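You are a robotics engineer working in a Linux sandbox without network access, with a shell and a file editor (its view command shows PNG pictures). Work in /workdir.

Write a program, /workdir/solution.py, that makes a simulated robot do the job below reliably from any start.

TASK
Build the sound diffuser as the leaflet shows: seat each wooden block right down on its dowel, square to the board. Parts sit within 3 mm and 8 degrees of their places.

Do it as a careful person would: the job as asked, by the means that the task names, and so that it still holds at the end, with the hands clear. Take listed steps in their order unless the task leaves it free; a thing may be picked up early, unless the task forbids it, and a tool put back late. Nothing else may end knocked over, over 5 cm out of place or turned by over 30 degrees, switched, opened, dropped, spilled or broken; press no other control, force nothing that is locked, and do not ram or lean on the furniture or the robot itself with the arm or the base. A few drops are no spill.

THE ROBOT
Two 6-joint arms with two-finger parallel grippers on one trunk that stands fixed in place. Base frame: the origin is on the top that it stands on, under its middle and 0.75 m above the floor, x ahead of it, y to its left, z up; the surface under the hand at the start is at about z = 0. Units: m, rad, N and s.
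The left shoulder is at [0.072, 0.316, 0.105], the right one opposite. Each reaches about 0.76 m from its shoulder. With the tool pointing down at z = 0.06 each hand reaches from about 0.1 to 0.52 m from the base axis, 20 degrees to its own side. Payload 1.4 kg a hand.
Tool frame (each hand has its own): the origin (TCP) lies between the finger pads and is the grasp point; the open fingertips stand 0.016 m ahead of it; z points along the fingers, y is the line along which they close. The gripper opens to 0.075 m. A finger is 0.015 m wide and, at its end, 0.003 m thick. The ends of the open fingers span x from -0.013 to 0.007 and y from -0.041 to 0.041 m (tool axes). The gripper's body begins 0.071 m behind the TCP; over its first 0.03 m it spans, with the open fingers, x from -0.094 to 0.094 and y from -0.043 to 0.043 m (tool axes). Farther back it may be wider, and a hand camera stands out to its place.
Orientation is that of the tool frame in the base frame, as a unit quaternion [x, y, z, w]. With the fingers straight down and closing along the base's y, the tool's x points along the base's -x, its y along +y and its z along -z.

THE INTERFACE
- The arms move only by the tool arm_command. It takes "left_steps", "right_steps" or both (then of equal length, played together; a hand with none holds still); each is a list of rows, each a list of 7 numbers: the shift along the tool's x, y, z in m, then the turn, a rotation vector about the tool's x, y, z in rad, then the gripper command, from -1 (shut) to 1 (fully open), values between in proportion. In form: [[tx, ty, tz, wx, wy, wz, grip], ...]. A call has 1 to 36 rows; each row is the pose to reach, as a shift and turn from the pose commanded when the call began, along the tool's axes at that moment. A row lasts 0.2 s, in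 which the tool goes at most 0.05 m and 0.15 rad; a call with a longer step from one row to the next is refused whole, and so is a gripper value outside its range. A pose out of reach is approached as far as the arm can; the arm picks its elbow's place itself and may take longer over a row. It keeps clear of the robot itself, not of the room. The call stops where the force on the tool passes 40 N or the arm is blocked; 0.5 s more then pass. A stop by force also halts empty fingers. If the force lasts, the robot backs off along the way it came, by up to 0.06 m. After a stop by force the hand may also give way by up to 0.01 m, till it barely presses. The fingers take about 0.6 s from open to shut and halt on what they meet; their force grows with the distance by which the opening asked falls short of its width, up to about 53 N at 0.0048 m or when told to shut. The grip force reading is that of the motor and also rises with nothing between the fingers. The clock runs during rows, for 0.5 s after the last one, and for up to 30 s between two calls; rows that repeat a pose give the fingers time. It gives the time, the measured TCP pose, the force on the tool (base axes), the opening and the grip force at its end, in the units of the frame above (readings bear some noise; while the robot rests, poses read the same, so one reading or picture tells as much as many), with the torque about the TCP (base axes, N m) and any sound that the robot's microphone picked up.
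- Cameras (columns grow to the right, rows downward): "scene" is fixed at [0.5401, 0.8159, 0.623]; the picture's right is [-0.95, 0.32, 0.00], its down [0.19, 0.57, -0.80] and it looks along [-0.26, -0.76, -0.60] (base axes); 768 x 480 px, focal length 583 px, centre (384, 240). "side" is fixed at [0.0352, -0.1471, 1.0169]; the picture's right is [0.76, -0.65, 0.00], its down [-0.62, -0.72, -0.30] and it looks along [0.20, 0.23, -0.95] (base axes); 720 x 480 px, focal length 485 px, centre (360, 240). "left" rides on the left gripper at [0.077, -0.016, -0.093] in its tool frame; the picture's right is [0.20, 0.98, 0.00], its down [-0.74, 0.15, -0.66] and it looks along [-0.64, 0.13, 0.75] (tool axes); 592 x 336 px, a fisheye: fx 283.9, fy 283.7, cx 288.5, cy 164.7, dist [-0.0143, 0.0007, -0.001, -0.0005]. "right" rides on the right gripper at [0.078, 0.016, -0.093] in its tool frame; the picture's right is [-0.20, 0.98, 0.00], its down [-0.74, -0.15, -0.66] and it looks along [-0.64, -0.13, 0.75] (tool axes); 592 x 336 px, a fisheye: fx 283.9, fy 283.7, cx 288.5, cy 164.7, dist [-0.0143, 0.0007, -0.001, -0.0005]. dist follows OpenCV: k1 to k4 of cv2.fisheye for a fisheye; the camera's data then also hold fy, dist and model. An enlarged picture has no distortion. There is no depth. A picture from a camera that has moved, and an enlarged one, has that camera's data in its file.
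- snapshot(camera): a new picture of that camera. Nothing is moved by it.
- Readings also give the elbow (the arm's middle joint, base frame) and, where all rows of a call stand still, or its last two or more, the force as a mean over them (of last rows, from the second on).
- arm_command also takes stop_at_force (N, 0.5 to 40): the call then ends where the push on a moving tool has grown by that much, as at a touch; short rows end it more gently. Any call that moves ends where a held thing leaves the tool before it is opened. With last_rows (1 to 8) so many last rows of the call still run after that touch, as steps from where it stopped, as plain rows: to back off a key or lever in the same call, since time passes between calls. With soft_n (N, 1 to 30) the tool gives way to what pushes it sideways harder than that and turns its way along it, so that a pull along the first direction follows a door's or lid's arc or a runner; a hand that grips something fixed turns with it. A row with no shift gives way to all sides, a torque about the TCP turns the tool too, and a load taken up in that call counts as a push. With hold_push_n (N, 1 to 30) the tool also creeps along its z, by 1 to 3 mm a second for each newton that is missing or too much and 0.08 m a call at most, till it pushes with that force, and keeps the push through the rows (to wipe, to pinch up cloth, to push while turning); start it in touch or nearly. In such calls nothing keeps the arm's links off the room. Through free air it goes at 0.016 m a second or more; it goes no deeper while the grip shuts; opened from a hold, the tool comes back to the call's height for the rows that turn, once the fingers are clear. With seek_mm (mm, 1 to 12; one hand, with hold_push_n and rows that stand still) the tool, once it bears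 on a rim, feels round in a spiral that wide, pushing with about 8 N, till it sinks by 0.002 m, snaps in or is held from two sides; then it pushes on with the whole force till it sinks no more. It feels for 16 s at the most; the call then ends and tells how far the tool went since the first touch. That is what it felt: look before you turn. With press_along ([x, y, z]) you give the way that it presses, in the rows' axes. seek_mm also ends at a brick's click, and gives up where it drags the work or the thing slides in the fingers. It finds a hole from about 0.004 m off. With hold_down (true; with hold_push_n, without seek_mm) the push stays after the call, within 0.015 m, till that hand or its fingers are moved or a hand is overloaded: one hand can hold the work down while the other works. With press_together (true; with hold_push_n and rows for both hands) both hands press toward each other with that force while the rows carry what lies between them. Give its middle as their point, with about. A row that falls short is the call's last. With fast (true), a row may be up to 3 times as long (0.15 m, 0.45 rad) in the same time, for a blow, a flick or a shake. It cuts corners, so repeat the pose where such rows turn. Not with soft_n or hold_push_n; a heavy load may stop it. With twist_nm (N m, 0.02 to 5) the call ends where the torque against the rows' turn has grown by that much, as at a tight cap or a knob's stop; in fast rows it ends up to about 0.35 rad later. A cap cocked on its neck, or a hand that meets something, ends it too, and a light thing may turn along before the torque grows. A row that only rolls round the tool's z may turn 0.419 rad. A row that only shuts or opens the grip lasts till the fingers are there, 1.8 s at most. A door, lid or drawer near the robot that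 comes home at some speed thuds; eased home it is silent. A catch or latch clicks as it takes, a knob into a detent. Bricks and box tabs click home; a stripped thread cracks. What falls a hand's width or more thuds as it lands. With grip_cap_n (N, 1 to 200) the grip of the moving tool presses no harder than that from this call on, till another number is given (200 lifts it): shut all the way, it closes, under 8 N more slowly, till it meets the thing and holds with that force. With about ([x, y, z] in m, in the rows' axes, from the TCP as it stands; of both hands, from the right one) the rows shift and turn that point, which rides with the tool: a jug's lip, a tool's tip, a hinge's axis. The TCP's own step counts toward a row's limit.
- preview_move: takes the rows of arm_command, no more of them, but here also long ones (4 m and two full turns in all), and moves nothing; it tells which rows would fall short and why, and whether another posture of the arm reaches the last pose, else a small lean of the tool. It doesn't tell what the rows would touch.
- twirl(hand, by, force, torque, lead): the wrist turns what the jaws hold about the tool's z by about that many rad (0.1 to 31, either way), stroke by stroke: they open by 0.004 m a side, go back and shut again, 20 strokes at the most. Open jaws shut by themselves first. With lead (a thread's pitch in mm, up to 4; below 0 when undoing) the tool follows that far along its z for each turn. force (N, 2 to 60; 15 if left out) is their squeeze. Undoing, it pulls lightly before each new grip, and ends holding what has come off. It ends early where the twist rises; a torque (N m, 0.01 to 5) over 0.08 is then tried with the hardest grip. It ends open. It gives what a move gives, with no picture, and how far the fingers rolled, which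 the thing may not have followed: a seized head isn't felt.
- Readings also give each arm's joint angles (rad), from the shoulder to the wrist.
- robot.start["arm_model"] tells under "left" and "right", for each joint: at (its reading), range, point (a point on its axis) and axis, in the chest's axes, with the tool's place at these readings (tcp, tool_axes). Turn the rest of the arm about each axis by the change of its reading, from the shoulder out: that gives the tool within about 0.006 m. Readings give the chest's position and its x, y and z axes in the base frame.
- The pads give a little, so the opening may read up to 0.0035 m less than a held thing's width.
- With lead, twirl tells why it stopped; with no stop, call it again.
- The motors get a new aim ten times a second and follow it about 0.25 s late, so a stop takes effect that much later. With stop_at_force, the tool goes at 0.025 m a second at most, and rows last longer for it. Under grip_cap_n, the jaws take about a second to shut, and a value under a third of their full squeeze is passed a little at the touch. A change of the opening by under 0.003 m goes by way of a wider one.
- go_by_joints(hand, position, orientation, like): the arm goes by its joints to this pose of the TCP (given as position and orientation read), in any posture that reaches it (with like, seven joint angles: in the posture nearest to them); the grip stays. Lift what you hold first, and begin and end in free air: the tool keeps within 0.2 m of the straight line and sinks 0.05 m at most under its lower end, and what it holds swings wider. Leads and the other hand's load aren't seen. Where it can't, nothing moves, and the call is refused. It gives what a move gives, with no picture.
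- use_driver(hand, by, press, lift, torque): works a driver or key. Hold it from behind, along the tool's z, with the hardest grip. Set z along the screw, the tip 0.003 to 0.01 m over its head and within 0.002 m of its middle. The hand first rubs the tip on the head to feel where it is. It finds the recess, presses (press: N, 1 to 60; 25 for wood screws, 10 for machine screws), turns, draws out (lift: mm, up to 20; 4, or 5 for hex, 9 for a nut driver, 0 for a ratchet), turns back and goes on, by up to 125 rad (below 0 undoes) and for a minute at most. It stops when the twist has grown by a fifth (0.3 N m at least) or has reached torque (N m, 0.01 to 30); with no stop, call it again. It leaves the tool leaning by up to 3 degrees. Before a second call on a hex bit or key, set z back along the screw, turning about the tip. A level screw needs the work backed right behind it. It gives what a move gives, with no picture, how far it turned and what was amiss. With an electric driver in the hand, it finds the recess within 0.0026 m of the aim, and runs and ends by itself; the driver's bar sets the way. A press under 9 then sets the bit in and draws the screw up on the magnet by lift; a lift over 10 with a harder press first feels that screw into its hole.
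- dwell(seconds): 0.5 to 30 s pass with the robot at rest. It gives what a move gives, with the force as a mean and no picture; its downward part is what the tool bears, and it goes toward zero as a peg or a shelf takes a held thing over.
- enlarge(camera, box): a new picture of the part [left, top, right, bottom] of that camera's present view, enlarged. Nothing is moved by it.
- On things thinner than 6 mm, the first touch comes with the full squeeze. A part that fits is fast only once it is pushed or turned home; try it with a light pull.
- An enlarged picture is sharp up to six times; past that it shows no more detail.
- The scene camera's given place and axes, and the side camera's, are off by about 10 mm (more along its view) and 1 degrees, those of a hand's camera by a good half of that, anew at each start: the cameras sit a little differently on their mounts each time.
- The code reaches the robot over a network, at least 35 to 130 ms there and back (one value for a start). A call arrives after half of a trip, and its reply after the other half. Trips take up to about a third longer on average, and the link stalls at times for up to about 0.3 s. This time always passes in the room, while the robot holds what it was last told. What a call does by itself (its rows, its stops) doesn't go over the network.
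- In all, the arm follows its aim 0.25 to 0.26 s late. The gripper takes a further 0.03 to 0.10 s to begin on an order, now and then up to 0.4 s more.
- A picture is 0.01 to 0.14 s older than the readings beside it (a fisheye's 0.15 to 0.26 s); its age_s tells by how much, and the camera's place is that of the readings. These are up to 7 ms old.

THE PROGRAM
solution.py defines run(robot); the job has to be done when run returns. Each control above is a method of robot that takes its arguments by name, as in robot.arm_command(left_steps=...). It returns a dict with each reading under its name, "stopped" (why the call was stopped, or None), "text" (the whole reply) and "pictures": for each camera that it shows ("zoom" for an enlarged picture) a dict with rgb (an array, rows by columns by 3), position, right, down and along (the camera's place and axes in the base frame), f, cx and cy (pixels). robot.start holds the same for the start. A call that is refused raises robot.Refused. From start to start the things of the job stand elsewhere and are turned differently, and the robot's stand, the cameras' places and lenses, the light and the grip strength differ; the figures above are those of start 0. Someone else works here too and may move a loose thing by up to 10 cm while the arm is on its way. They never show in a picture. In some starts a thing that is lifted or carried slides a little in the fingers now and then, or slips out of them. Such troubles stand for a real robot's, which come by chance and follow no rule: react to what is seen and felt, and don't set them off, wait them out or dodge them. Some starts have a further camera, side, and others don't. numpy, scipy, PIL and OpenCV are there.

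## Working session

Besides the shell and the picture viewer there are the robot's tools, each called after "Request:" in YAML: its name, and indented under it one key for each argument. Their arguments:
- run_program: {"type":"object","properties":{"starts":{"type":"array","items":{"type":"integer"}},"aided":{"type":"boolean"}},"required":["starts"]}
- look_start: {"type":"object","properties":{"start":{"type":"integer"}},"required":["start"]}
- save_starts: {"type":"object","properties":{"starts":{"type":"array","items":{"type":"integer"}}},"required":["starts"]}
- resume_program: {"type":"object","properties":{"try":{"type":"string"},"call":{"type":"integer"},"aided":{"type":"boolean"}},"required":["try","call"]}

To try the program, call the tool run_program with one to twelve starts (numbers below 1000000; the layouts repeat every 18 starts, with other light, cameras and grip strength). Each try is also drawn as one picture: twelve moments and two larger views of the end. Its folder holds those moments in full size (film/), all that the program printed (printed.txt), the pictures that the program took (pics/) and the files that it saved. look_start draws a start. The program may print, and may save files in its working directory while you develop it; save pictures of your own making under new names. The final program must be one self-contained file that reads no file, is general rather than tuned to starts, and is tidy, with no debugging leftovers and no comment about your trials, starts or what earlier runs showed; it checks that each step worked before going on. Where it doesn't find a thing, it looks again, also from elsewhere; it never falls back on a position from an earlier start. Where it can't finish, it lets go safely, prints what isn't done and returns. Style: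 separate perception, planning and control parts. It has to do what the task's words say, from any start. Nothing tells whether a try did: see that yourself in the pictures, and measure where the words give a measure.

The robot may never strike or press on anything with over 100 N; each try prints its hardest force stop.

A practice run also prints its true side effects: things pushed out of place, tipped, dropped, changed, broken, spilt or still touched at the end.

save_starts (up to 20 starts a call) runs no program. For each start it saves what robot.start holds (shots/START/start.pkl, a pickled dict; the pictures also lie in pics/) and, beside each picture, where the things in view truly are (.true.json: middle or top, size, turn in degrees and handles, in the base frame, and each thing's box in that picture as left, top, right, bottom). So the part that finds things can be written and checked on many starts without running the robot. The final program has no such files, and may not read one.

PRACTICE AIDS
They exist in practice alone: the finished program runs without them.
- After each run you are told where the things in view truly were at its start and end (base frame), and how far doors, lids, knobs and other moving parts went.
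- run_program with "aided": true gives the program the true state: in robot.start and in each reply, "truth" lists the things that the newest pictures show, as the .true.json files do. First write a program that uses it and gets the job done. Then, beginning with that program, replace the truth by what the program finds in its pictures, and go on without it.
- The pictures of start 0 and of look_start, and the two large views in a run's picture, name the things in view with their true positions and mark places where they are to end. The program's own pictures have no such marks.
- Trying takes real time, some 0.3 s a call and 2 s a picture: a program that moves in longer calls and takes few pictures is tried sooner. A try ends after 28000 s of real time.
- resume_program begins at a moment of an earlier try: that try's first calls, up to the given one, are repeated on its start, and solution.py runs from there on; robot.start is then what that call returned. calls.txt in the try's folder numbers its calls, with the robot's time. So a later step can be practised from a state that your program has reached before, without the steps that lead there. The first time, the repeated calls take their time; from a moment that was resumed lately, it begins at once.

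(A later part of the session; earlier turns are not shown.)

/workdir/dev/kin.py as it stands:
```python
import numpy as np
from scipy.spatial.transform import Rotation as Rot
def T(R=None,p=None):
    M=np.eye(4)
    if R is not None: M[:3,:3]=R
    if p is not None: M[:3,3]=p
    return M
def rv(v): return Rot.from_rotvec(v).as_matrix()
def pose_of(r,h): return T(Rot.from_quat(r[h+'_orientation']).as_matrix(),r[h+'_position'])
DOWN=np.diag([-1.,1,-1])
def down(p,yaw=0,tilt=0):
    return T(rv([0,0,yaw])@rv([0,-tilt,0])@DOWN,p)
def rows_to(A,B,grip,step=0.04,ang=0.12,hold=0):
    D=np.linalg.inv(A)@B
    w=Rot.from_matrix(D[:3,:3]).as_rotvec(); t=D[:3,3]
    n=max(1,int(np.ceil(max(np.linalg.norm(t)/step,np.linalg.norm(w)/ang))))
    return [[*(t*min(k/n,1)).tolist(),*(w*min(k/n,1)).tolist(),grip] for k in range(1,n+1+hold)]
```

```bash
cd /workdir; cat runs/004_start2/printed.txt; ls runs/004_start2/pics | wc -l
```

```text
/workdir/runs/004_start2
left [0.38 0.3  0.2 ] err [ 10.4  -1.7 -45. ] [ 0.11  0.46 -0.23] None [-0.4, -0.9, -2.3] [] t 0.8 0.51
time: 0.8
left_position: [0.3904, 0.2983, 0.155]
left_orientation: [-0.002, 1.0, -0.001, -0.004]
left_force: [-0.4, -0.9, -2.3]
left_torque: [0.0, -0.06, 0.05]
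left_grip_width: 0.075
left_grip_force: 0.1
left_joint angles: [0.003, 0.426, 0.0, 1.189, 1.536, 1.569, 0.005]
left_elbow: [0.189, 0.3001, 0.345]
left hand out of reach, approached as far as the arm can: row 1 (row 1: joint 4 at its end (1 is at the shoulder); short by 0.011 m and 0.0 rad)
right_position: [0.3971, -0.2976, 0.1315]
right_orientation: [0.004, 1.0, 0.001, -0.002]
right_force: [0.3, 0.1, 0.0]
right_torque: [-0.03, 0.02, 0.0]
right_grip_width: 0.075
right_grip_force: 0.1
right_joint angles: [0.003, 0.436, 0.0, 1.267, 1.443, 1.569, 0.012]
right_elbow: [0.1908, -0.299, 0.344]
left joints allow a turn about the tool's z of: [2.094, -2.094]
chest position: [0.0, 0.0, 0.105]
chest axes: [[1.0, 0.0, 0.0], [0.0, 1.0, 0.0], [0.0, 0.0, 1.0]]
right [ 0.38 -0.3   0.2 ] err [ 10.2   2.3 -44.4] [-0.11  0.34  0.46] None [1.1, 0.1, -1.7] [] t 1.7 0.61
right [ 0.3 -0.4  0.2] err [  8.5   2.1 -44.1] [0.   0.46 0.57] None [4.5, -1.5, 2.3] [] t 3.0 0.76
left [0.33 0.05 0.2 ] err [ 21.7  57.7 -46.8] [ 0.46 -0.11  0.34] None [-3.5, 1.8, -1.9] [] t 4.8 0.95
zoom 1.17
zoom 0.6
zoom 0.65
left [0.33 0.02 0.13] err [ 21.7  56.4 -46.2] [0.57 0.   0.23] None [-0.5, 2.0, 1.9] [] t 6.0 0.8
zoom 0.86
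zoom 0.55
zoom 0.61
left [0.33 0.02 0.1 ] err [ 21.3  56.  -45.4] [0.57 0.   0.23] None [1.9, -1.1, 1.7] [] t 7.1 0.44
zoom 0.86
zoom 0.54
zoom 0.52
left [0.33 0.02 0.13] err [ 20.9  57.2 -46.9] [ 0.09 -0.31 -0.48] None [0.7, 0.6, -3.0] [] t 9.7 1.4
zoom 0.94
zoom 0.52
zoom 0.57
left [0.33 0.02 0.16] err [ 20.8  56.8 -46.1] [-0.08 -0.41 -0.28] None [6.9, -4.9, 2.7] [] t 11.5 1.1
zoom 1.65
zoom 0.56
zoom 0.56
left [0.33 0.   0.16] err [ 19.9  57.8 -45.4] [-0.17 -0.09  0.26] None [6.1, -3.1, 1.5] [] t 13.3 0.83
zoom 1.63
zoom 0.52
zoom 0.55
left [0.33 0.   0.16] err [ 20.8  58.2 -45.6] [ 0.21 -0.44  0.13] None [-6.2, 6.0, -2.1] [] t 16.0 1.52
zoom 0.82
zoom 0.5
zoom 0.56
left [0.33 0.   0.16] err [ 21.   58.2 -46.8] [0.36 0.05 0.03] None [2.6, -1.7, 1.6] [] t 18.4 1.04
zoom 1.02
zoom 0.63
zoom 0.59
left [0.33 0.   0.16] err [ 19.6  58.9 -45. ] [ 0.23 -0.34 -0.23] None [-6.7, 4.3, -2.7] [] t 20.2 0.72
zoom 0.81
zoom 0.52
zoom 0.57
left [0.331 0.    0.16 ] err [ 20.5  58.2 -45. ] [ 0.34 -0.57 -0.34] None [-7.4, 4.2, -2.9] [] t 21.2 0.51
left [0.332 0.    0.16 ] err [ 20.3  57.6 -44.5] [ 0.34 -0.57 -0.34] None [-4.3, 1.8, -0.7] [] t 22.0 0.45
left [0.333 0.    0.16 ] err [ 20.9  58.  -45.2] [ 0.34 -0.46 -0.34] None [-5.2, 2.0, -1.7] [] t 22.8 0.5
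left [0.334 0.    0.16 ] err [ 20.8  58.8 -44.8] [ 0.34 -0.46 -0.34] None [-6.6, 5.5, -4.1] [] t 23.6 0.41
left [0.333 0.    0.16 ] err [ 20.1  58.6 -46.2] [ 0.23 -0.34 -0.23] None [3.4, -2.0, 0.7] [] t 24.4 0.59
left [0.332 0.    0.16 ] err [ 21.1  58.6 -46.2] [ 0.23 -0.34 -0.23] None [3.0, -2.8, 0.8] [] t 25.1 0.47
left [0.331 0.    0.16 ] err [ 20.9  58.5 -47. ] [ 0.23 -0.34 -0.11] None [4.2, -2.8, 1.9] [] t 25.9 0.32
left [0.33 0.   0.16] err [ 20.8  59.1 -46.3] [ 0.23 -0.46  0.  ] None [6.4, -4.2, 1.8] [] t 26.7 0.4
left [0.33  0.002 0.16 ] err [ 20.2  58.3 -46.2] [ 0.11 -0.34 -0.23] None [3.4, -2.3, 1.7] [] t 27.4 0.47
left [0.33  0.004 0.16 ] err [ 20.2  58.2 -46.2] [ 0.11 -0.34 -0.23] None [3.0, -2.1, 1.1] [] t 28.2 0.52
left [0.33  0.002 0.16 ] err [ 20.3  58.4 -45.1] [ 0.34 -0.46 -0.11] None [-5.7, 4.1, -3.6] [] t 29.0 0.6
left [0.33 0.   0.16] err [ 20.4  58.3 -45.3] [ 0.34 -0.57  0.  ] None [-3.0, 3.5, -1.1] [] t 29.8 0.86
left [0.33  0.    0.158] err [ 20.1  58.5 -44.7] [ 0.34 -0.46  0.  ] None [1.3, 0.2, 1.1] [] t 30.6 0.44
left [0.33  0.    0.156] err [ 20.4  59.4 -46.3] [ 0.23 -0.34 -0.11] None [-5.3, 2.9, -2.6] [] t 31.4 0.34
left [0.33  0.    0.158] err [ 21.   58.9 -46.7] [ 0.23 -0.34 -0.11] None [-3.9, 3.5, -2.8] [] t 32.2 0.37
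left [0.33 0.   0.16] err [ 20.2  58.7 -46.3] [ 0.34 -0.46 -0.11] None [-1.2, 2.0, -1.5] [] t 33.0 0.31
time: 36.5
left_position: [0.3503, 0.0587, 0.1138]
left_orientation: [-0.001, 1.0, -0.003, 0.004]
left_force: [-0.5, 0.3, -0.9]
left_mean force: [-0.93, 0.83, -1.26]
left_torque: [-0.02, -0.06, -0.03]
left_grip_width: 0.075
left_grip_force: 0.0
left_joint angles: [0.625, 0.555, 0.0, 1.155, 1.421, 1.571, 0.627]
left_elbow: [0.189, 0.2069, 0.3291]
right_position: [0.3082, -0.3978, 0.156]
right_orientation: [0.005, 1.0, 0.0, -0.004]
right_force: [0.5, -1.0, -0.9]
right_mean force: [0.63, -0.16, 0.19]
right_torque: [-0.01, 0.02, -0.04]
right_grip_width: 0.075
right_grip_force: 0.0
right_joint angles: [-0.323, 0.148, 0.0, 1.543, 1.456, 1.573, -0.312]
right_elbow: [0.116, -0.319, 0.366]
chest position: [0.0, 0.0, 0.105]
chest axes: [[1.0, 0.0, 0.0], [0.0, 1.0, 0.0], [0.0, 0.0, 1.0]]
left [0.33 0.   0.16] err [ 20.2  58.7 -46. ] [ 0.34 -0.46 -0.11] None [-0.4, 0.8, -1.0] [] t 37.5 0.73
zoom 0.74
left [0.33 0.   0.16] err [ 20.   58.6 -46.2] [ 0.23 -0.46 -0.11] None [-0.3, 0.2, -1.5] [] t 38.5 0.48
zoom 0.75
left [0.33 0.   0.16] err [ 19.8  58.7 -46.1] [ 0.23 -0.34 -0.11] None [1.2, -0.3, 0.2] [] t 40.0 0.71
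zoom 0.83
left hand would fall short: row 1 (row 1: joint 4 at its end (1 is at the shoulder); short by 0.26 m and 0.0 rad; no clear posture reaches the last pose from here)
68
```

```bash
cd /workdir; cat > tmp/m3.py <<'E'
import pickle,numpy as np,cv2
s,log=pickle.load(open('runs/004_start2/log.pkl','rb'))
Z=[(a,r['pictures']['zoom']) for a,b,r in log if 'zoom' in r['pictures']]
def f(p,w=600,h=400): return cv2.resize(p['rgb'][...,::-1],(w,h))
sd=[p for a,p in Z if a=='side']; sc=[p for a,p in Z if a=='scene']; lf=[p for a,p in Z if a=='left']
g=lambda im:(255*(im/255.)**0.6).astype(np.uint8)
cv2.imwrite('tmp/a.png',g(np.vstack([np.hstack([f(sd[i]) for i in (1,4,5)]),np.hstack([f(sc[i]) for i in (1,4,5)])])))
cv2.imwrite('tmp/b.png',np.vstack([np.hstack([f(lf[i],500,500) for i in ii]) for ii in ((1,3,5),(7,9,10))]))
for p in lf[:2]: print({k:(v if k!='rgb' else v.shape) for k,v in p.items()})
E
python3 tmp/m3.py
```

```text
{'position': array([0.2728, 0.0937, 0.2473]), 'right': array([-0.1976,  0.9802, -0.0102]), 'down': array([0.7372, 0.1554, 0.6575]), 'along': array([ 0.6462,  0.1224, -0.7534]), 'f': 138.0, 'cx': 295.8, 'cy': 295.8, 'age_s': 0.213, 'rgb': (592, 592, 3)}
{'position': array([0.273 , 0.0625, 0.1778]), 'right': array([-0.1986,  0.98  , -0.0102]), 'down': array([0.7383, 0.1565, 0.656 ]), 'along': array([ 0.6446,  0.1228, -0.7547]), 'f': 138.0, 'cx': 295.8, 'cy': 295.8, 'age_s': 0.205, 'rgb': (592, 592, 3)}
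```

View /workdir/tmp/a.png

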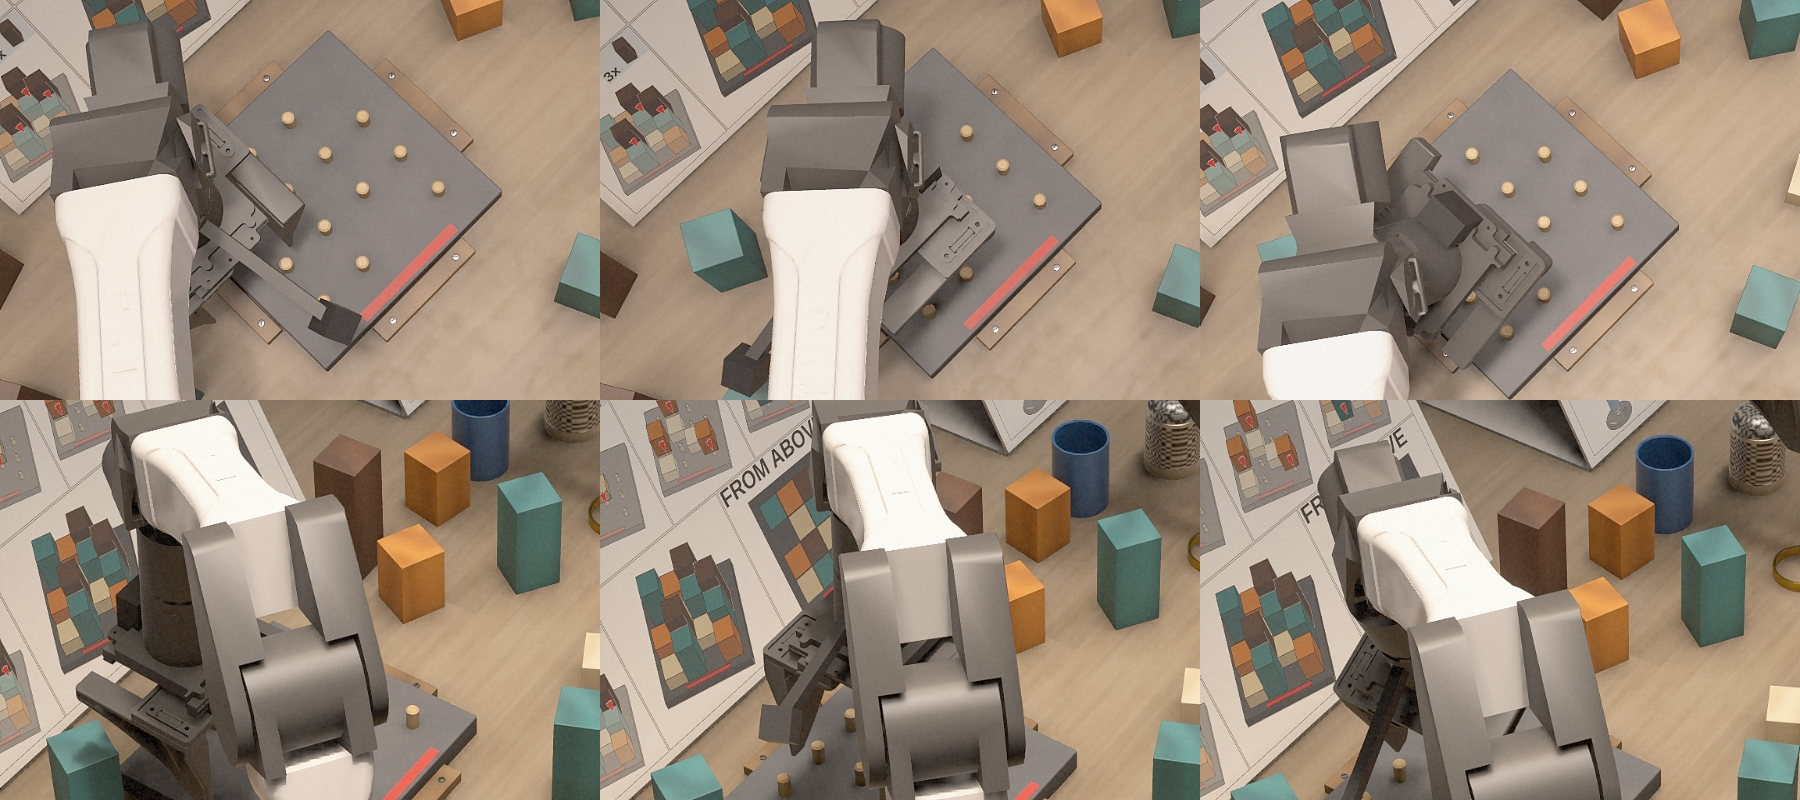

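View /workdir/tmp/b.png

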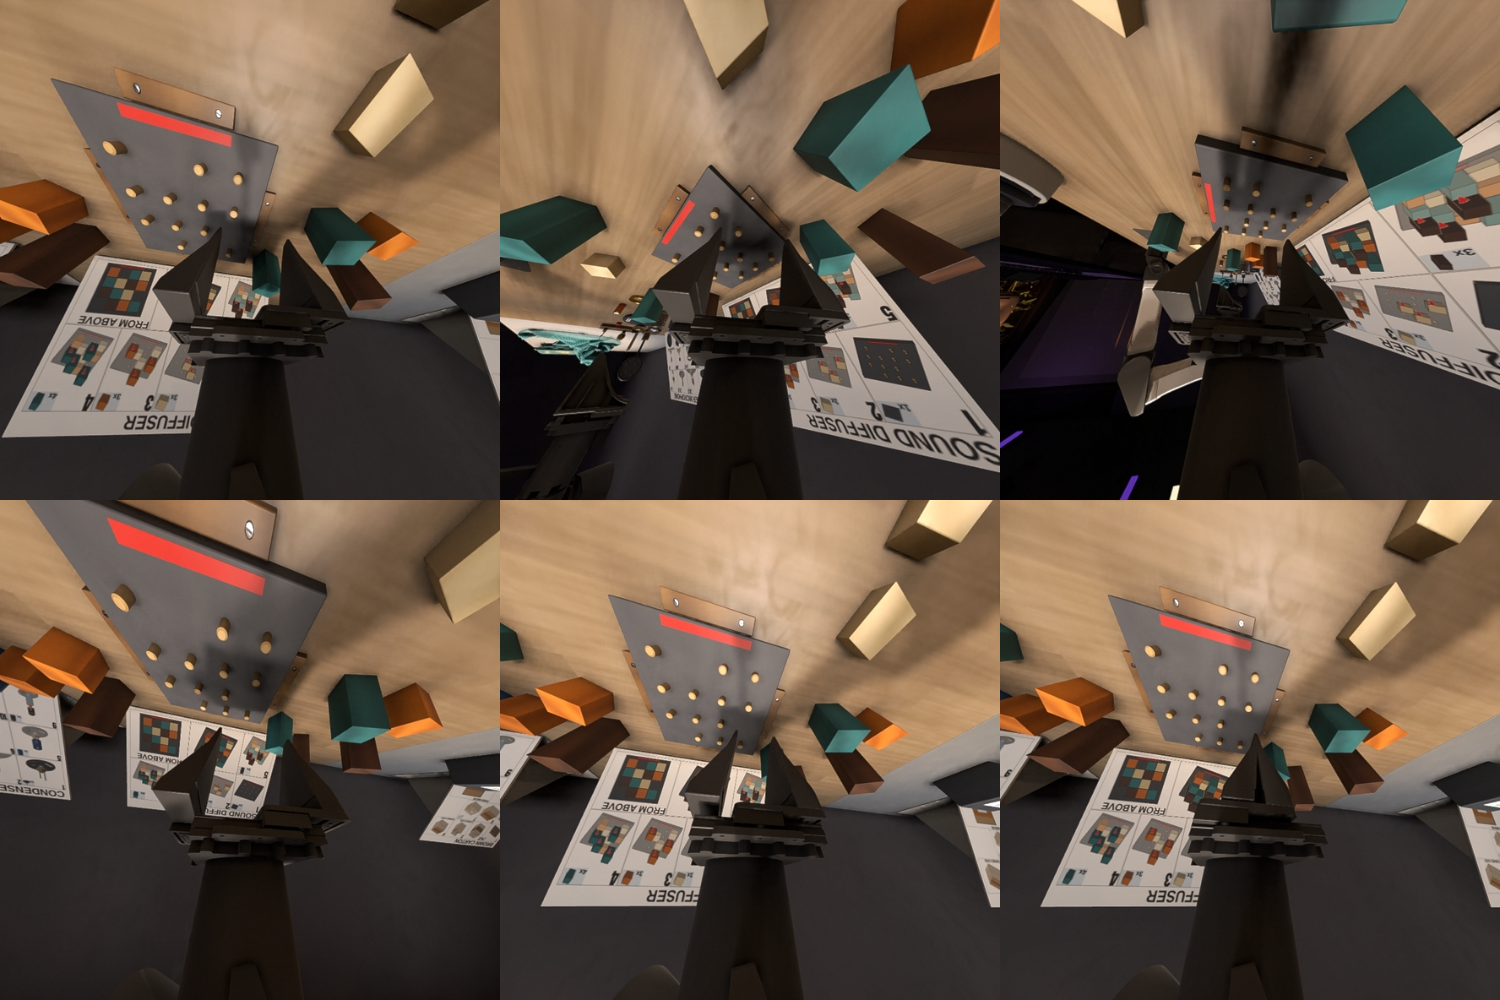

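```bash
cd /workdir; cat >> dev/kin.py <<'E'

class Kin:
    def __init__(s,m,chest):
        k=[0,1,3,4,5,6]
        s.at=np.array(m['at'])[k]; s.lim=np.array(m['range'])[k]
        s.pt=np.array(m['point'])[k]+chest; s.ax=np.array(m['axis'])[k]; s.ax/=np.linalg.norm(s.ax,axis=1)[:,None]
        U,_,V=np.linalg.svd(np.array(m['tool_axes']).T)
        s.home=T(U@V,np.array(m['tcp'])+chest)
        W=s.pt[5]+s.ax[5]*((s.pt[4]-s.pt[5])@s.ax[5])
        s.W=(np.linalg.inv(s.home)@np.r_[W,1])[:3]
        s.base=s.pt[0][:2]
        s.sh=np.array([np.linalg.norm(s.pt[1][:2]-s.base),s.pt[1][2]])
        s.L=np.linalg.norm(np.diff([s.pt[1],s.pt[2],s.pt[3],W],axis=0),axis=1)
        s.sign=np.array([s.ax[0][2],1,1,1,1,1.])
        a=s.raw(s.home)[0]
        t=s.raw(s.fk(s.at+0.01))[0]
        s.sign=np.sign(t-a); s.off=s.at-s.sign*a
    def fk(s,q):
        M=np.eye(4)
        for p,a,d in zip(s.pt,s.ax,q-s.at):
            R=rv(a*d); M=M@T(R,p-R@p)
        return M@s.home
    def raw(s,M):
        R=M[...,:3,:3]; W=M[...,:3,3]+R@s.W
        az=np.arctan2(W[...,1]-s.base[1],W[...,0]-s.base[0]); c,n=np.cos(az),np.sin(az)
        z=R[...,2]; zr=z[...,0]*c+z[...,1]*n; zn=-z[...,0]*n+z[...,1]*c
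        p4=np.arctan2(zr,z[...,2])%(2*np.pi)
        r=np.hypot(W[...,0]-s.base[0],W[...,1]-s.base[1])-s.L[2]*np.sin(p4)-s.sh[0]
        h=W[...,2]-s.L[2]*np.cos(p4)-s.sh[1]
        ce=(r*r+h*h-s.L[0]**2-s.L[1]**2)/(2*s.L[0]*s.L[1])
        e=np.arccos(np.clip(ce,-1,1))
        p2=np.arctan2(r,h)-np.arctan2(s.L[1]*np.sin(e),s.L[0]+s.L[1]*np.cos(e))
        a5=np.stack([np.cos(p4)*c,np.cos(p4)*n,-np.sin(p4)],-1)
        roll=np.arctan2((a5*R[...,1]).sum(-1),(a5*R[...,0]).sum(-1))
        return np.stack([az,p2,e,p4-p2-e,np.arcsin(np.clip(zn,-1,1)),roll],-1),ce<1
    def ik(s,M):
        a,ok=s.raw(M); q=a*s.sign+s.off
        m=np.minimum(q-s.lim[:,0],s.lim[:,1]-q).min(-1)
        return q,np.where(ok,np.minimum(m,a[...,2]-0.2),-1)
E
cat > tmp/k.py <<'E'
import sys; sys.path.insert(0,'dev')
from kin import *
import pickle
np.set_printoptions(precision=3,suppress=True,linewidth=200)
s,log=pickle.load(open('runs/004_start2/log.pkl','rb'))
K={h:Kin(s['arm_model'][h],np.array(s['chest position'])) for h in('left','right')}
for h in K: print(K[h].W,K[h].L,K[h].sh,K[h].sign,K[h].off)
for h,B,r in log:
    if h in K and 'time' in r and h+'_position' in r and r['time']<21:
        q=np.array(r[h+'_joint angles'])[[0,1,3,4,5,6]]; M=pose_of(r,h)
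        print(h,(K[h].fk(q)-M)[:3,3]*1000,K[h].ik(M)[0]-q)
k=K['left']
for tilt in (0,10,20,30,40):
  for phi in (0,45):
    print('tilt',tilt,'phi',phi,end=': ')
    for z in (0.03,0.08,0.12,0.16,0.2,0.24):
        rs=np.arange(0.05,0.8,0.005)
        ok=k.ik(np.array([down([0.06+r,0.3,z],np.radians(phi),np.radians(tilt)) for r in rs]))[1]>0.03
        print(f'z{z}:',(f'{rs[ok].min():.2f}-{rs[ok].max():.2f}' if ok.any() else '   --    '),end='  ')
    print()
E
python3 tmp/k.py
cat > solution.py <<'E'
import sys,time,pickle,os
import numpy as np, cv2
sys.path.insert(0,'/workdir/dev')
from kin import *
def run(robot):
    log=[]
    cur={h:pose_of(robot.start,h) for h in('left','right')}
    def go(h,B,g=1,**k):
        r=robot.arm_command(**{h+'_steps':rows_to(cur[h],B,g,**k)})
        cur[h]=pose_of(r,h)
        print(h,B[:3,3].round(3),'err',((pose_of(r,h)-B)[:3,3]*1000).round(1),r['stopped'])
        return r
    def around(cam,X,s,tag):
        p=robot.start['pictures'][cam]; d=np.array(X)-p['position']
        u=p['f']*(d@p['right'])/(d@p['along'])+p['cx']; v=p['f']*(d@p['down'])/(d@p['along'])+p['cy']
        k=s*p['f']/(d@p['along'])
        r=robot.enlarge(camera=cam,box=[int(u-1.5*k),int(v-k),int(u+1.5*k),int(v+k)])
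        log.append((tag,cur['left'].copy(),r['pictures']['zoom']))
    go('left',down([.38,.3,.22],0,.6))
    C=robot.start['pictures']['side']['position']
    P=np.array([.33,.0,.22])
    v=P+[-.03,.05,0]-C; v/=np.linalg.norm(v)
    z=np.array([.64,-.77,0]); z-=v*(z@v); z/=np.linalg.norm(z)
    for roll in (0,1.57,-1.57):
        x=v; y=np.cross(z,x); B=T(np.c_[x,y,z]@rv([0,0,roll]),P)
        if roll<0: go('left',T(np.c_[x,y,z],P))
        for g in (1,0.07):
            go('left',B,g,hold=2)
            around('side',(B@[-.02,0,-.08,1])[:3],.14,f'roll{roll} g{g}')
    pickle.dump((robot.start,log),open('log.pkl','wb'))
E
```

```text
[-0.044 -0.    -0.166] [0.264 0.252 0.074] [0.02  0.105] [-1.  1.  1.  1.  1.  1.] [-0.     0.     0.24  -0.24   1.571  0.   ]
[-0.044 -0.    -0.166] [0.264 0.252 0.074] [0.02  0.105] [ 1.  1.  1.  1. -1. -1.] [-0.    -0.     0.241 -0.24   1.571 -0.   ]
left [-0.121  0.165 -0.384] [ 0.    -0.001 -0.001  0.    -0.     0.002]
right [-0.062 -0.471 -0.351] [ 0.001 -0.001 -0.    -0.    -0.     0.   ]
right [-0.473  0.071 -0.116] [ 0.     0.002 -0.003  0.001 -0.001 -0.001]
left [-0.184 -0.015  0.29 ] [ 0.     0.002 -0.001  0.     0.001 -0.001]
left [-0.215  0.195 -0.226] [-0.001  0.    -0.001  0.    -0.001 -0.   ]
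left [-0.032 -0.187 -0.435] [-0.    -0.    -0.001  0.002  0.001 -0.001]
left [ 0.024 -0.184  0.205] [-0.001  0.     0.     0.    -0.001  0.   ]
left [-0.428 -0.105 -0.209] [-0.001 -0.    -0.001 -0.    -0.    -0.   ]
left [ 0.243 -0.084 -0.03 ] [-0.    -0.002  0.002 -0.001 -0.001 -0.002]
left [-0.09   0.115 -0.202] [ 0.    -0.002  0.001 -0.002  0.     0.001]
left [ 0.286 -0.077  0.057] [ 0.001  0.001 -0.001  0.002  0.001  0.   ]
left [ 0.093  0.147 -0.171] [ 0.001  0.002 -0.003  0.003  0.    -0.   ]
tilt 0 phi 0: z0.03: 0.05-0.45  z0.08: 0.05-0.42  z0.12: 0.07-0.38  z0.16: 0.14-0.30  z0.2:    --      z0.24:    --      
tilt 0 phi 45: z0.03: 0.05-0.47  z0.08: 0.05-0.43  z0.12: 0.07-0.39  z0.16: 0.15-0.31  z0.2:    --      z0.24:    --      
tilt 10 phi 0: z0.03: 0.05-0.50  z0.08: 0.05-0.48  z0.12: 0.06-0.45  z0.16: 0.10-0.41  z0.2: 0.18-0.33  z0.24:    --      
tilt 10 phi 45: z0.03: 0.05-0.50  z0.08: 0.05-0.48  z0.12: 0.07-0.44  z0.16: 0.12-0.39  z0.2:    --      z0.24:    --      
tilt 20 phi 0: z0.03: 0.05-0.54  z0.08: 0.05-0.52  z0.12: 0.05-0.50  z0.16: 0.08-0.47  z0.2: 0.12-0.43  z0.24: 0.19-0.36  
tilt 20 phi 45: z0.03: 0.05-0.53  z0.08: 0.06-0.51  z0.12: 0.07-0.49  z0.16: 0.11-0.45  z0.2: 0.16-0.39  z0.24:    --      
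tilt 30 phi 0: z0.03: 0.05-0.59  z0.08: 0.05-0.57  z0.12: 0.05-0.55  z0.16: 0.07-0.52  z0.2: 0.09-0.49  z0.24: 0.13-0.46  
tilt 30 phi 45: z0.03: 0.06-0.56  z0.08: 0.07-0.54  z0.12: 0.09-0.52  z0.16: 0.11-0.49  z0.2: 0.15-0.46  z0.24: 0.21-0.39  
tilt 40 phi 0: z0.03: 0.10-0.63  z0.08: 0.07-0.61  z0.12: 0.07-0.60  z0.16: 0.07-0.57  z0.2: 0.07-0.55  z0.24: 0.09-0.51  
tilt 40 phi 45: z0.03: 0.08-0.59  z0.08: 0.10-0.57  z0.12: 0.11-0.55  z0.16: 0.13-0.53  z0.2: 0.16-0.50  z0.24: 0.19-0.47  
```

Request:
run_program:
  starts: [2]

```text
start 2: the program ran to its end; ended at 21 s after 14 calls; force stops 0; side effects: none; picture: runs/005_start2/film.png
truly, at the start (base frame, m): short wooden block middle [0.217, -0.221, 0.015], turned 116.0 degrees; short wooden block middle [0.169, 0.149, 0.015], turned -89.0 degrees; short wooden block middle [0.236, 0.155, 0.015], turned -106.0 degrees; medium wooden block middle [0.399, -0.214, 0.028], turned -115.0 degrees; medium wooden block middle [0.337, 0.262, 0.028], turned 78.0 degrees; medium wooden block middle [0.449, -0.326, 0.028], turned -101.0 degrees; long wooden block middle [0.174, -0.11, 0.04], turned 23.0 degrees; long wooden block middle [0.455, 0.121, 0.04], turned -117.0 degrees; long wooden block middle [0.338, -0.295, 0.04], turned -34.0 degrees; long wooden block middle [0.343, 0.179, 0.04], turned -76.0 degrees; longest wooden block middle [0.518, 0.21, 0.053], turned -69.0 degrees; longest wooden block middle [0.409, 0.26, 0.053], turned -60.0 degrees; longest wooden block middle [0.468, -0.225, 0.053], turned -177.0 degrees; body sleeve middle [0.45, -0.395, 0.032], turned -90.0 degrees; trim ring middle [0.31, -0.395, 0.005], turned -90.0 degrees; head grille middle [0.41, -0.485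, 0.035], turned -90.0 degrees
truly, at the end (base frame, m): short wooden block middle [0.217, -0.221, 0.015], turned 116.0 degrees; short wooden block middle [0.169, 0.149, 0.015], turned -89.0 degrees; short wooden block middle [0.236, 0.155, 0.015], turned -106.0 degrees; medium wooden block middle [0.399, -0.214, 0.028], turned -115.0 degrees; medium wooden block middle [0.337, 0.262, 0.028], turned 78.0 degrees; medium wooden block middle [0.449, -0.326, 0.028], turned -101.0 degrees; long wooden block middle [0.174, -0.11, 0.04], turned 23.0 degrees; long wooden block middle [0.455, 0.121, 0.04], turned -117.0 degrees; long wooden block middle [0.338, -0.295, 0.04], turned -34.0 degrees; long wooden block middle [0.343, 0.179, 0.04], turned -76.0 degrees; longest wooden block middle [0.518, 0.21, 0.053], turned -69.0 degrees; longest wooden block middle [0.409, 0.26, 0.053], turned -60.0 degrees; longest wooden block middle [0.468, -0.225, 0.053], turned -177.0 degrees; body sleeve middle [0.45, -0.395, 0.032], turned -90.0 degrees; trim ring middle [0.31, -0.395, 0.005], turned -90.0 degrees; head grille middle [0.41, -0.485, 0.035], turned -90.0 degrees
left [0.38 0.3  0.22] err [ 1.3 -0.2 -0.3] None
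left [0.33 0.   0.22] err [-1.5  1.2  0.6] None
left [0.33 0.   0.22] err [ 0.1  0.2 -1.4] None
left [0.33 0.   0.22] err [ 0.6 -1.7  1.2] None
left [0.33 0.   0.22] err [ 0.5  0.4 -0.7] None
left [0.33 0.   0.22] err [-0.3 -0.3  0.4] None
left [0.33 0.   0.22] err [-0.3  0.3  0.6] None
left [0.33 0.   0.22] err [-0.2 -0.1 -0.9] None
```

```bash
cd /workdir; cat > tmp/g.py <<'E'
import sys; sys.path.insert(0,'dev')
from kin import *
import pickle,cv2
s,log=pickle.load(open('runs/005_start2/log.pkl','rb'))
def proj(p,X):
    d=X-p['position']; 
    return np.stack([p['f']*(d@p['right'])/(d@p['along'])+p['cx'],p['f']*(d@p['down'])/(d@p['along'])+p['cy']],-1)
ims=[]
for tag,M,p in log:
    zs=np.arange(-.2,.04,.0004); us=np.arange(.11,-.11,-.0004)
    U,Z=np.meshgrid(us,zs,indexing='ij')
    X=np.stack([0*U-0.0,U,Z],-1) if 'roll0' in tag else np.stack([U,0*U,Z],-1)
    uv=proj(p,X@M[:3,:3].T+M[:3,3]).astype(np.float32)
    im=cv2.remap(p['rgb'][...,::-1],uv[...,0],uv[...,1],cv2.INTER_CUBIC)
    im=(255*(im/255.)**0.6).astype(np.uint8)
    for z in np.arange(-200,41,20):
        c=int((z/1000+.2)/.0004); im[::3,min(c,599)]=(0,255,0); cv2.putText(im,str(z),(c,12),0,.4,(0,0,255))
    for u in np.arange(-100,101,20):
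        c=int((.11-u/1000)/.0004); im[c,::3]=(0,255,0); cv2.putText(im,str(u),(0,c),0,.4,(0,0,255))
    ims.append(im)
cv2.imwrite('tmp/a.png',np.vstack([np.hstack(ims[0::2]),np.hstack(ims[1::2])]))
E
python3 tmp/g.py
```

```text
(no output)
```

View /workdir/tmp/a.png

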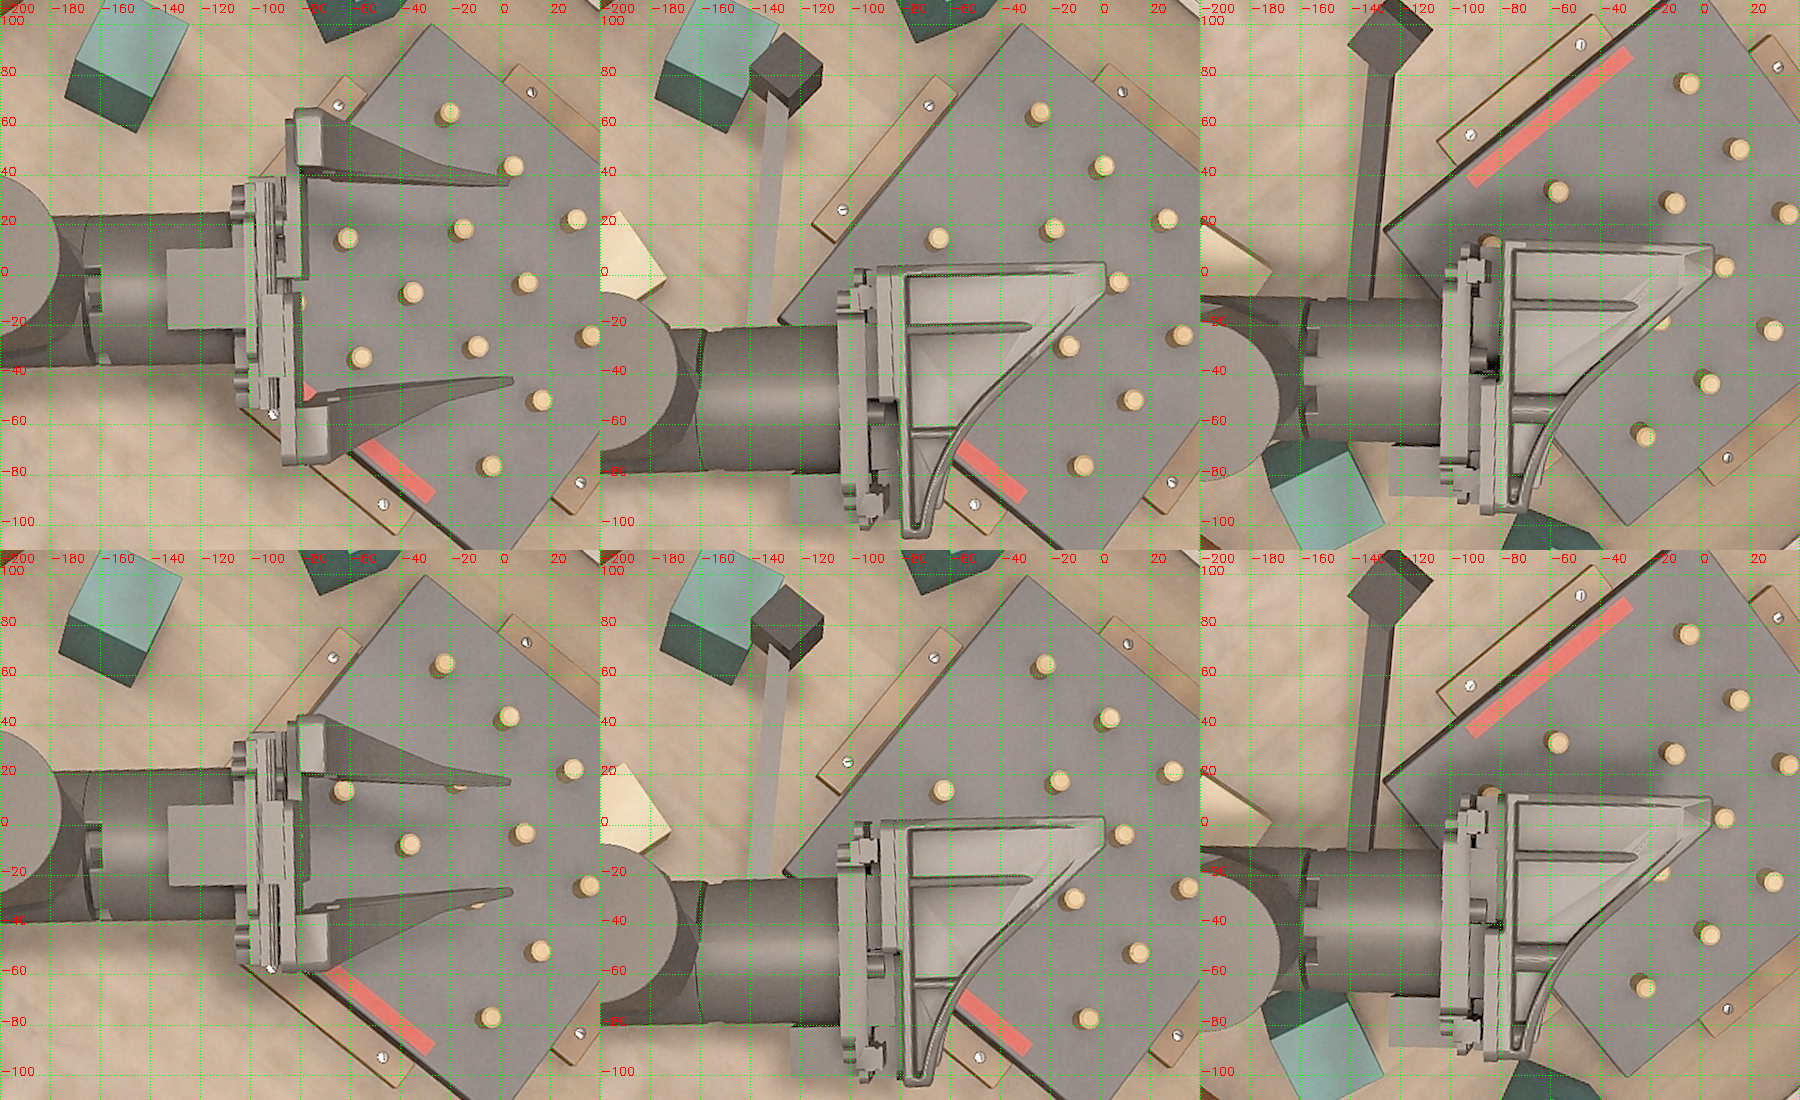

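```bash
cd /workdir; cat > solution.py <<'E'
import sys,time,pickle,os
import numpy as np, cv2
sys.path.insert(0,'/workdir/dev')
from kin import *
def run(robot):
    log=[]
    rng=np.random.default_rng(1)
    K={h:Kin(robot.start['arm_model'][h],np.array(robot.start['chest position'])) for h in('left','right')}
    cur={h:pose_of(robot.start,h) for h in K}
    last={}
    yb=[t for t in robot.start['truth'] if t['name'] in('body sleeve',)]
    yb=yb[0]['centre'][1]+0.375 if yb else 0.05
    def go(h,B,g=0.4,**k):
        r=robot.arm_command(**{h+'_steps':rows_to(cur[h],B,g,**k)})
        cur[h]=pose_of(r,h); last[h]=r
        if r['stopped'] or np.linalg.norm((cur[h]-B)[:3,3])>.004: print(h,B[:3,3].round(3),'err',((pose_of(r,h)-B)[:3,3]*1000).round(1),r['stopped'])
        return r
    def shot(cam,box,tag):
        r=robot.enlarge(camera=cam,box=box)
        log.append(dict(cam=cam,tag=tag,pic=r['pictures']['zoom'],read={k:v for k,v in last.get(cam,{}).items() if k!='truth'}))
    def around(cam,X,s,tag):
        p=robot.start['pictures'][cam]; d=np.array(X)-p['position']
        u=p['f']*(d@p['right'])/(d@p['along'])+p['cx']; v=p['f']*(d@p['down'])/(d@p['along'])+p['cy']
        k=s*p['f']/(d@p['along']); H,W=p['rgb'].shape[:2]
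        shot(cam,[max(0,int(u-1.5*k)),max(0,int(v-k)),min(W,int(u+1.5*k)),min(H,int(v+k))],tag)
    park={h:down([.2,s*.47,.23],s*.9,.5) for h,s in(('left',1),('right',-1))}
    for h in K:
        go(h,down(cur[h][:3,3]+[0,0,.07],0,.45)); go(h,park[h])
    for cam in ('scene','side'):
        if cam in robot.start['pictures']:
            around(cam,[.32,yb,.03],.4,'all'); around(cam,[.37,yb,.03],.15,'board')
    for h,s in(('left',1),('right',-1)):
        n=0
        while n<16:
            P=np.array([rng.uniform(.18,.42),yb+s*rng.uniform(-.1,.2),rng.uniform(.15,.27)])
            az=np.arctan2(P[1]-s*.3,P[0]-.06)
            B=down(P,az+rng.uniform(-.9,.9),rng.uniform(.2,.7))
            A=cur[h]; D=np.linalg.inv(A)@B; w=Rot.from_matrix(D[:3,:3]).as_rotvec()
            if K[h].ik(np.array([A@T(rv(w*t),D[:3,3]*t) for t in np.linspace(0,1,10)]))[1].min()<.02: continue
            go(h,B,hold=2); n+=1
            shot(h,[0,0,592,336],'wide')
            if n%4==0: shot(h,[130,0,450,230],'mid')
        go(h,down([.25,s*.3,.23],0,.55)); go(h,park[h])
    pickle.dump((robot.start,log),open('log.pkl','wb'))
E
```

```text
(no output)
```

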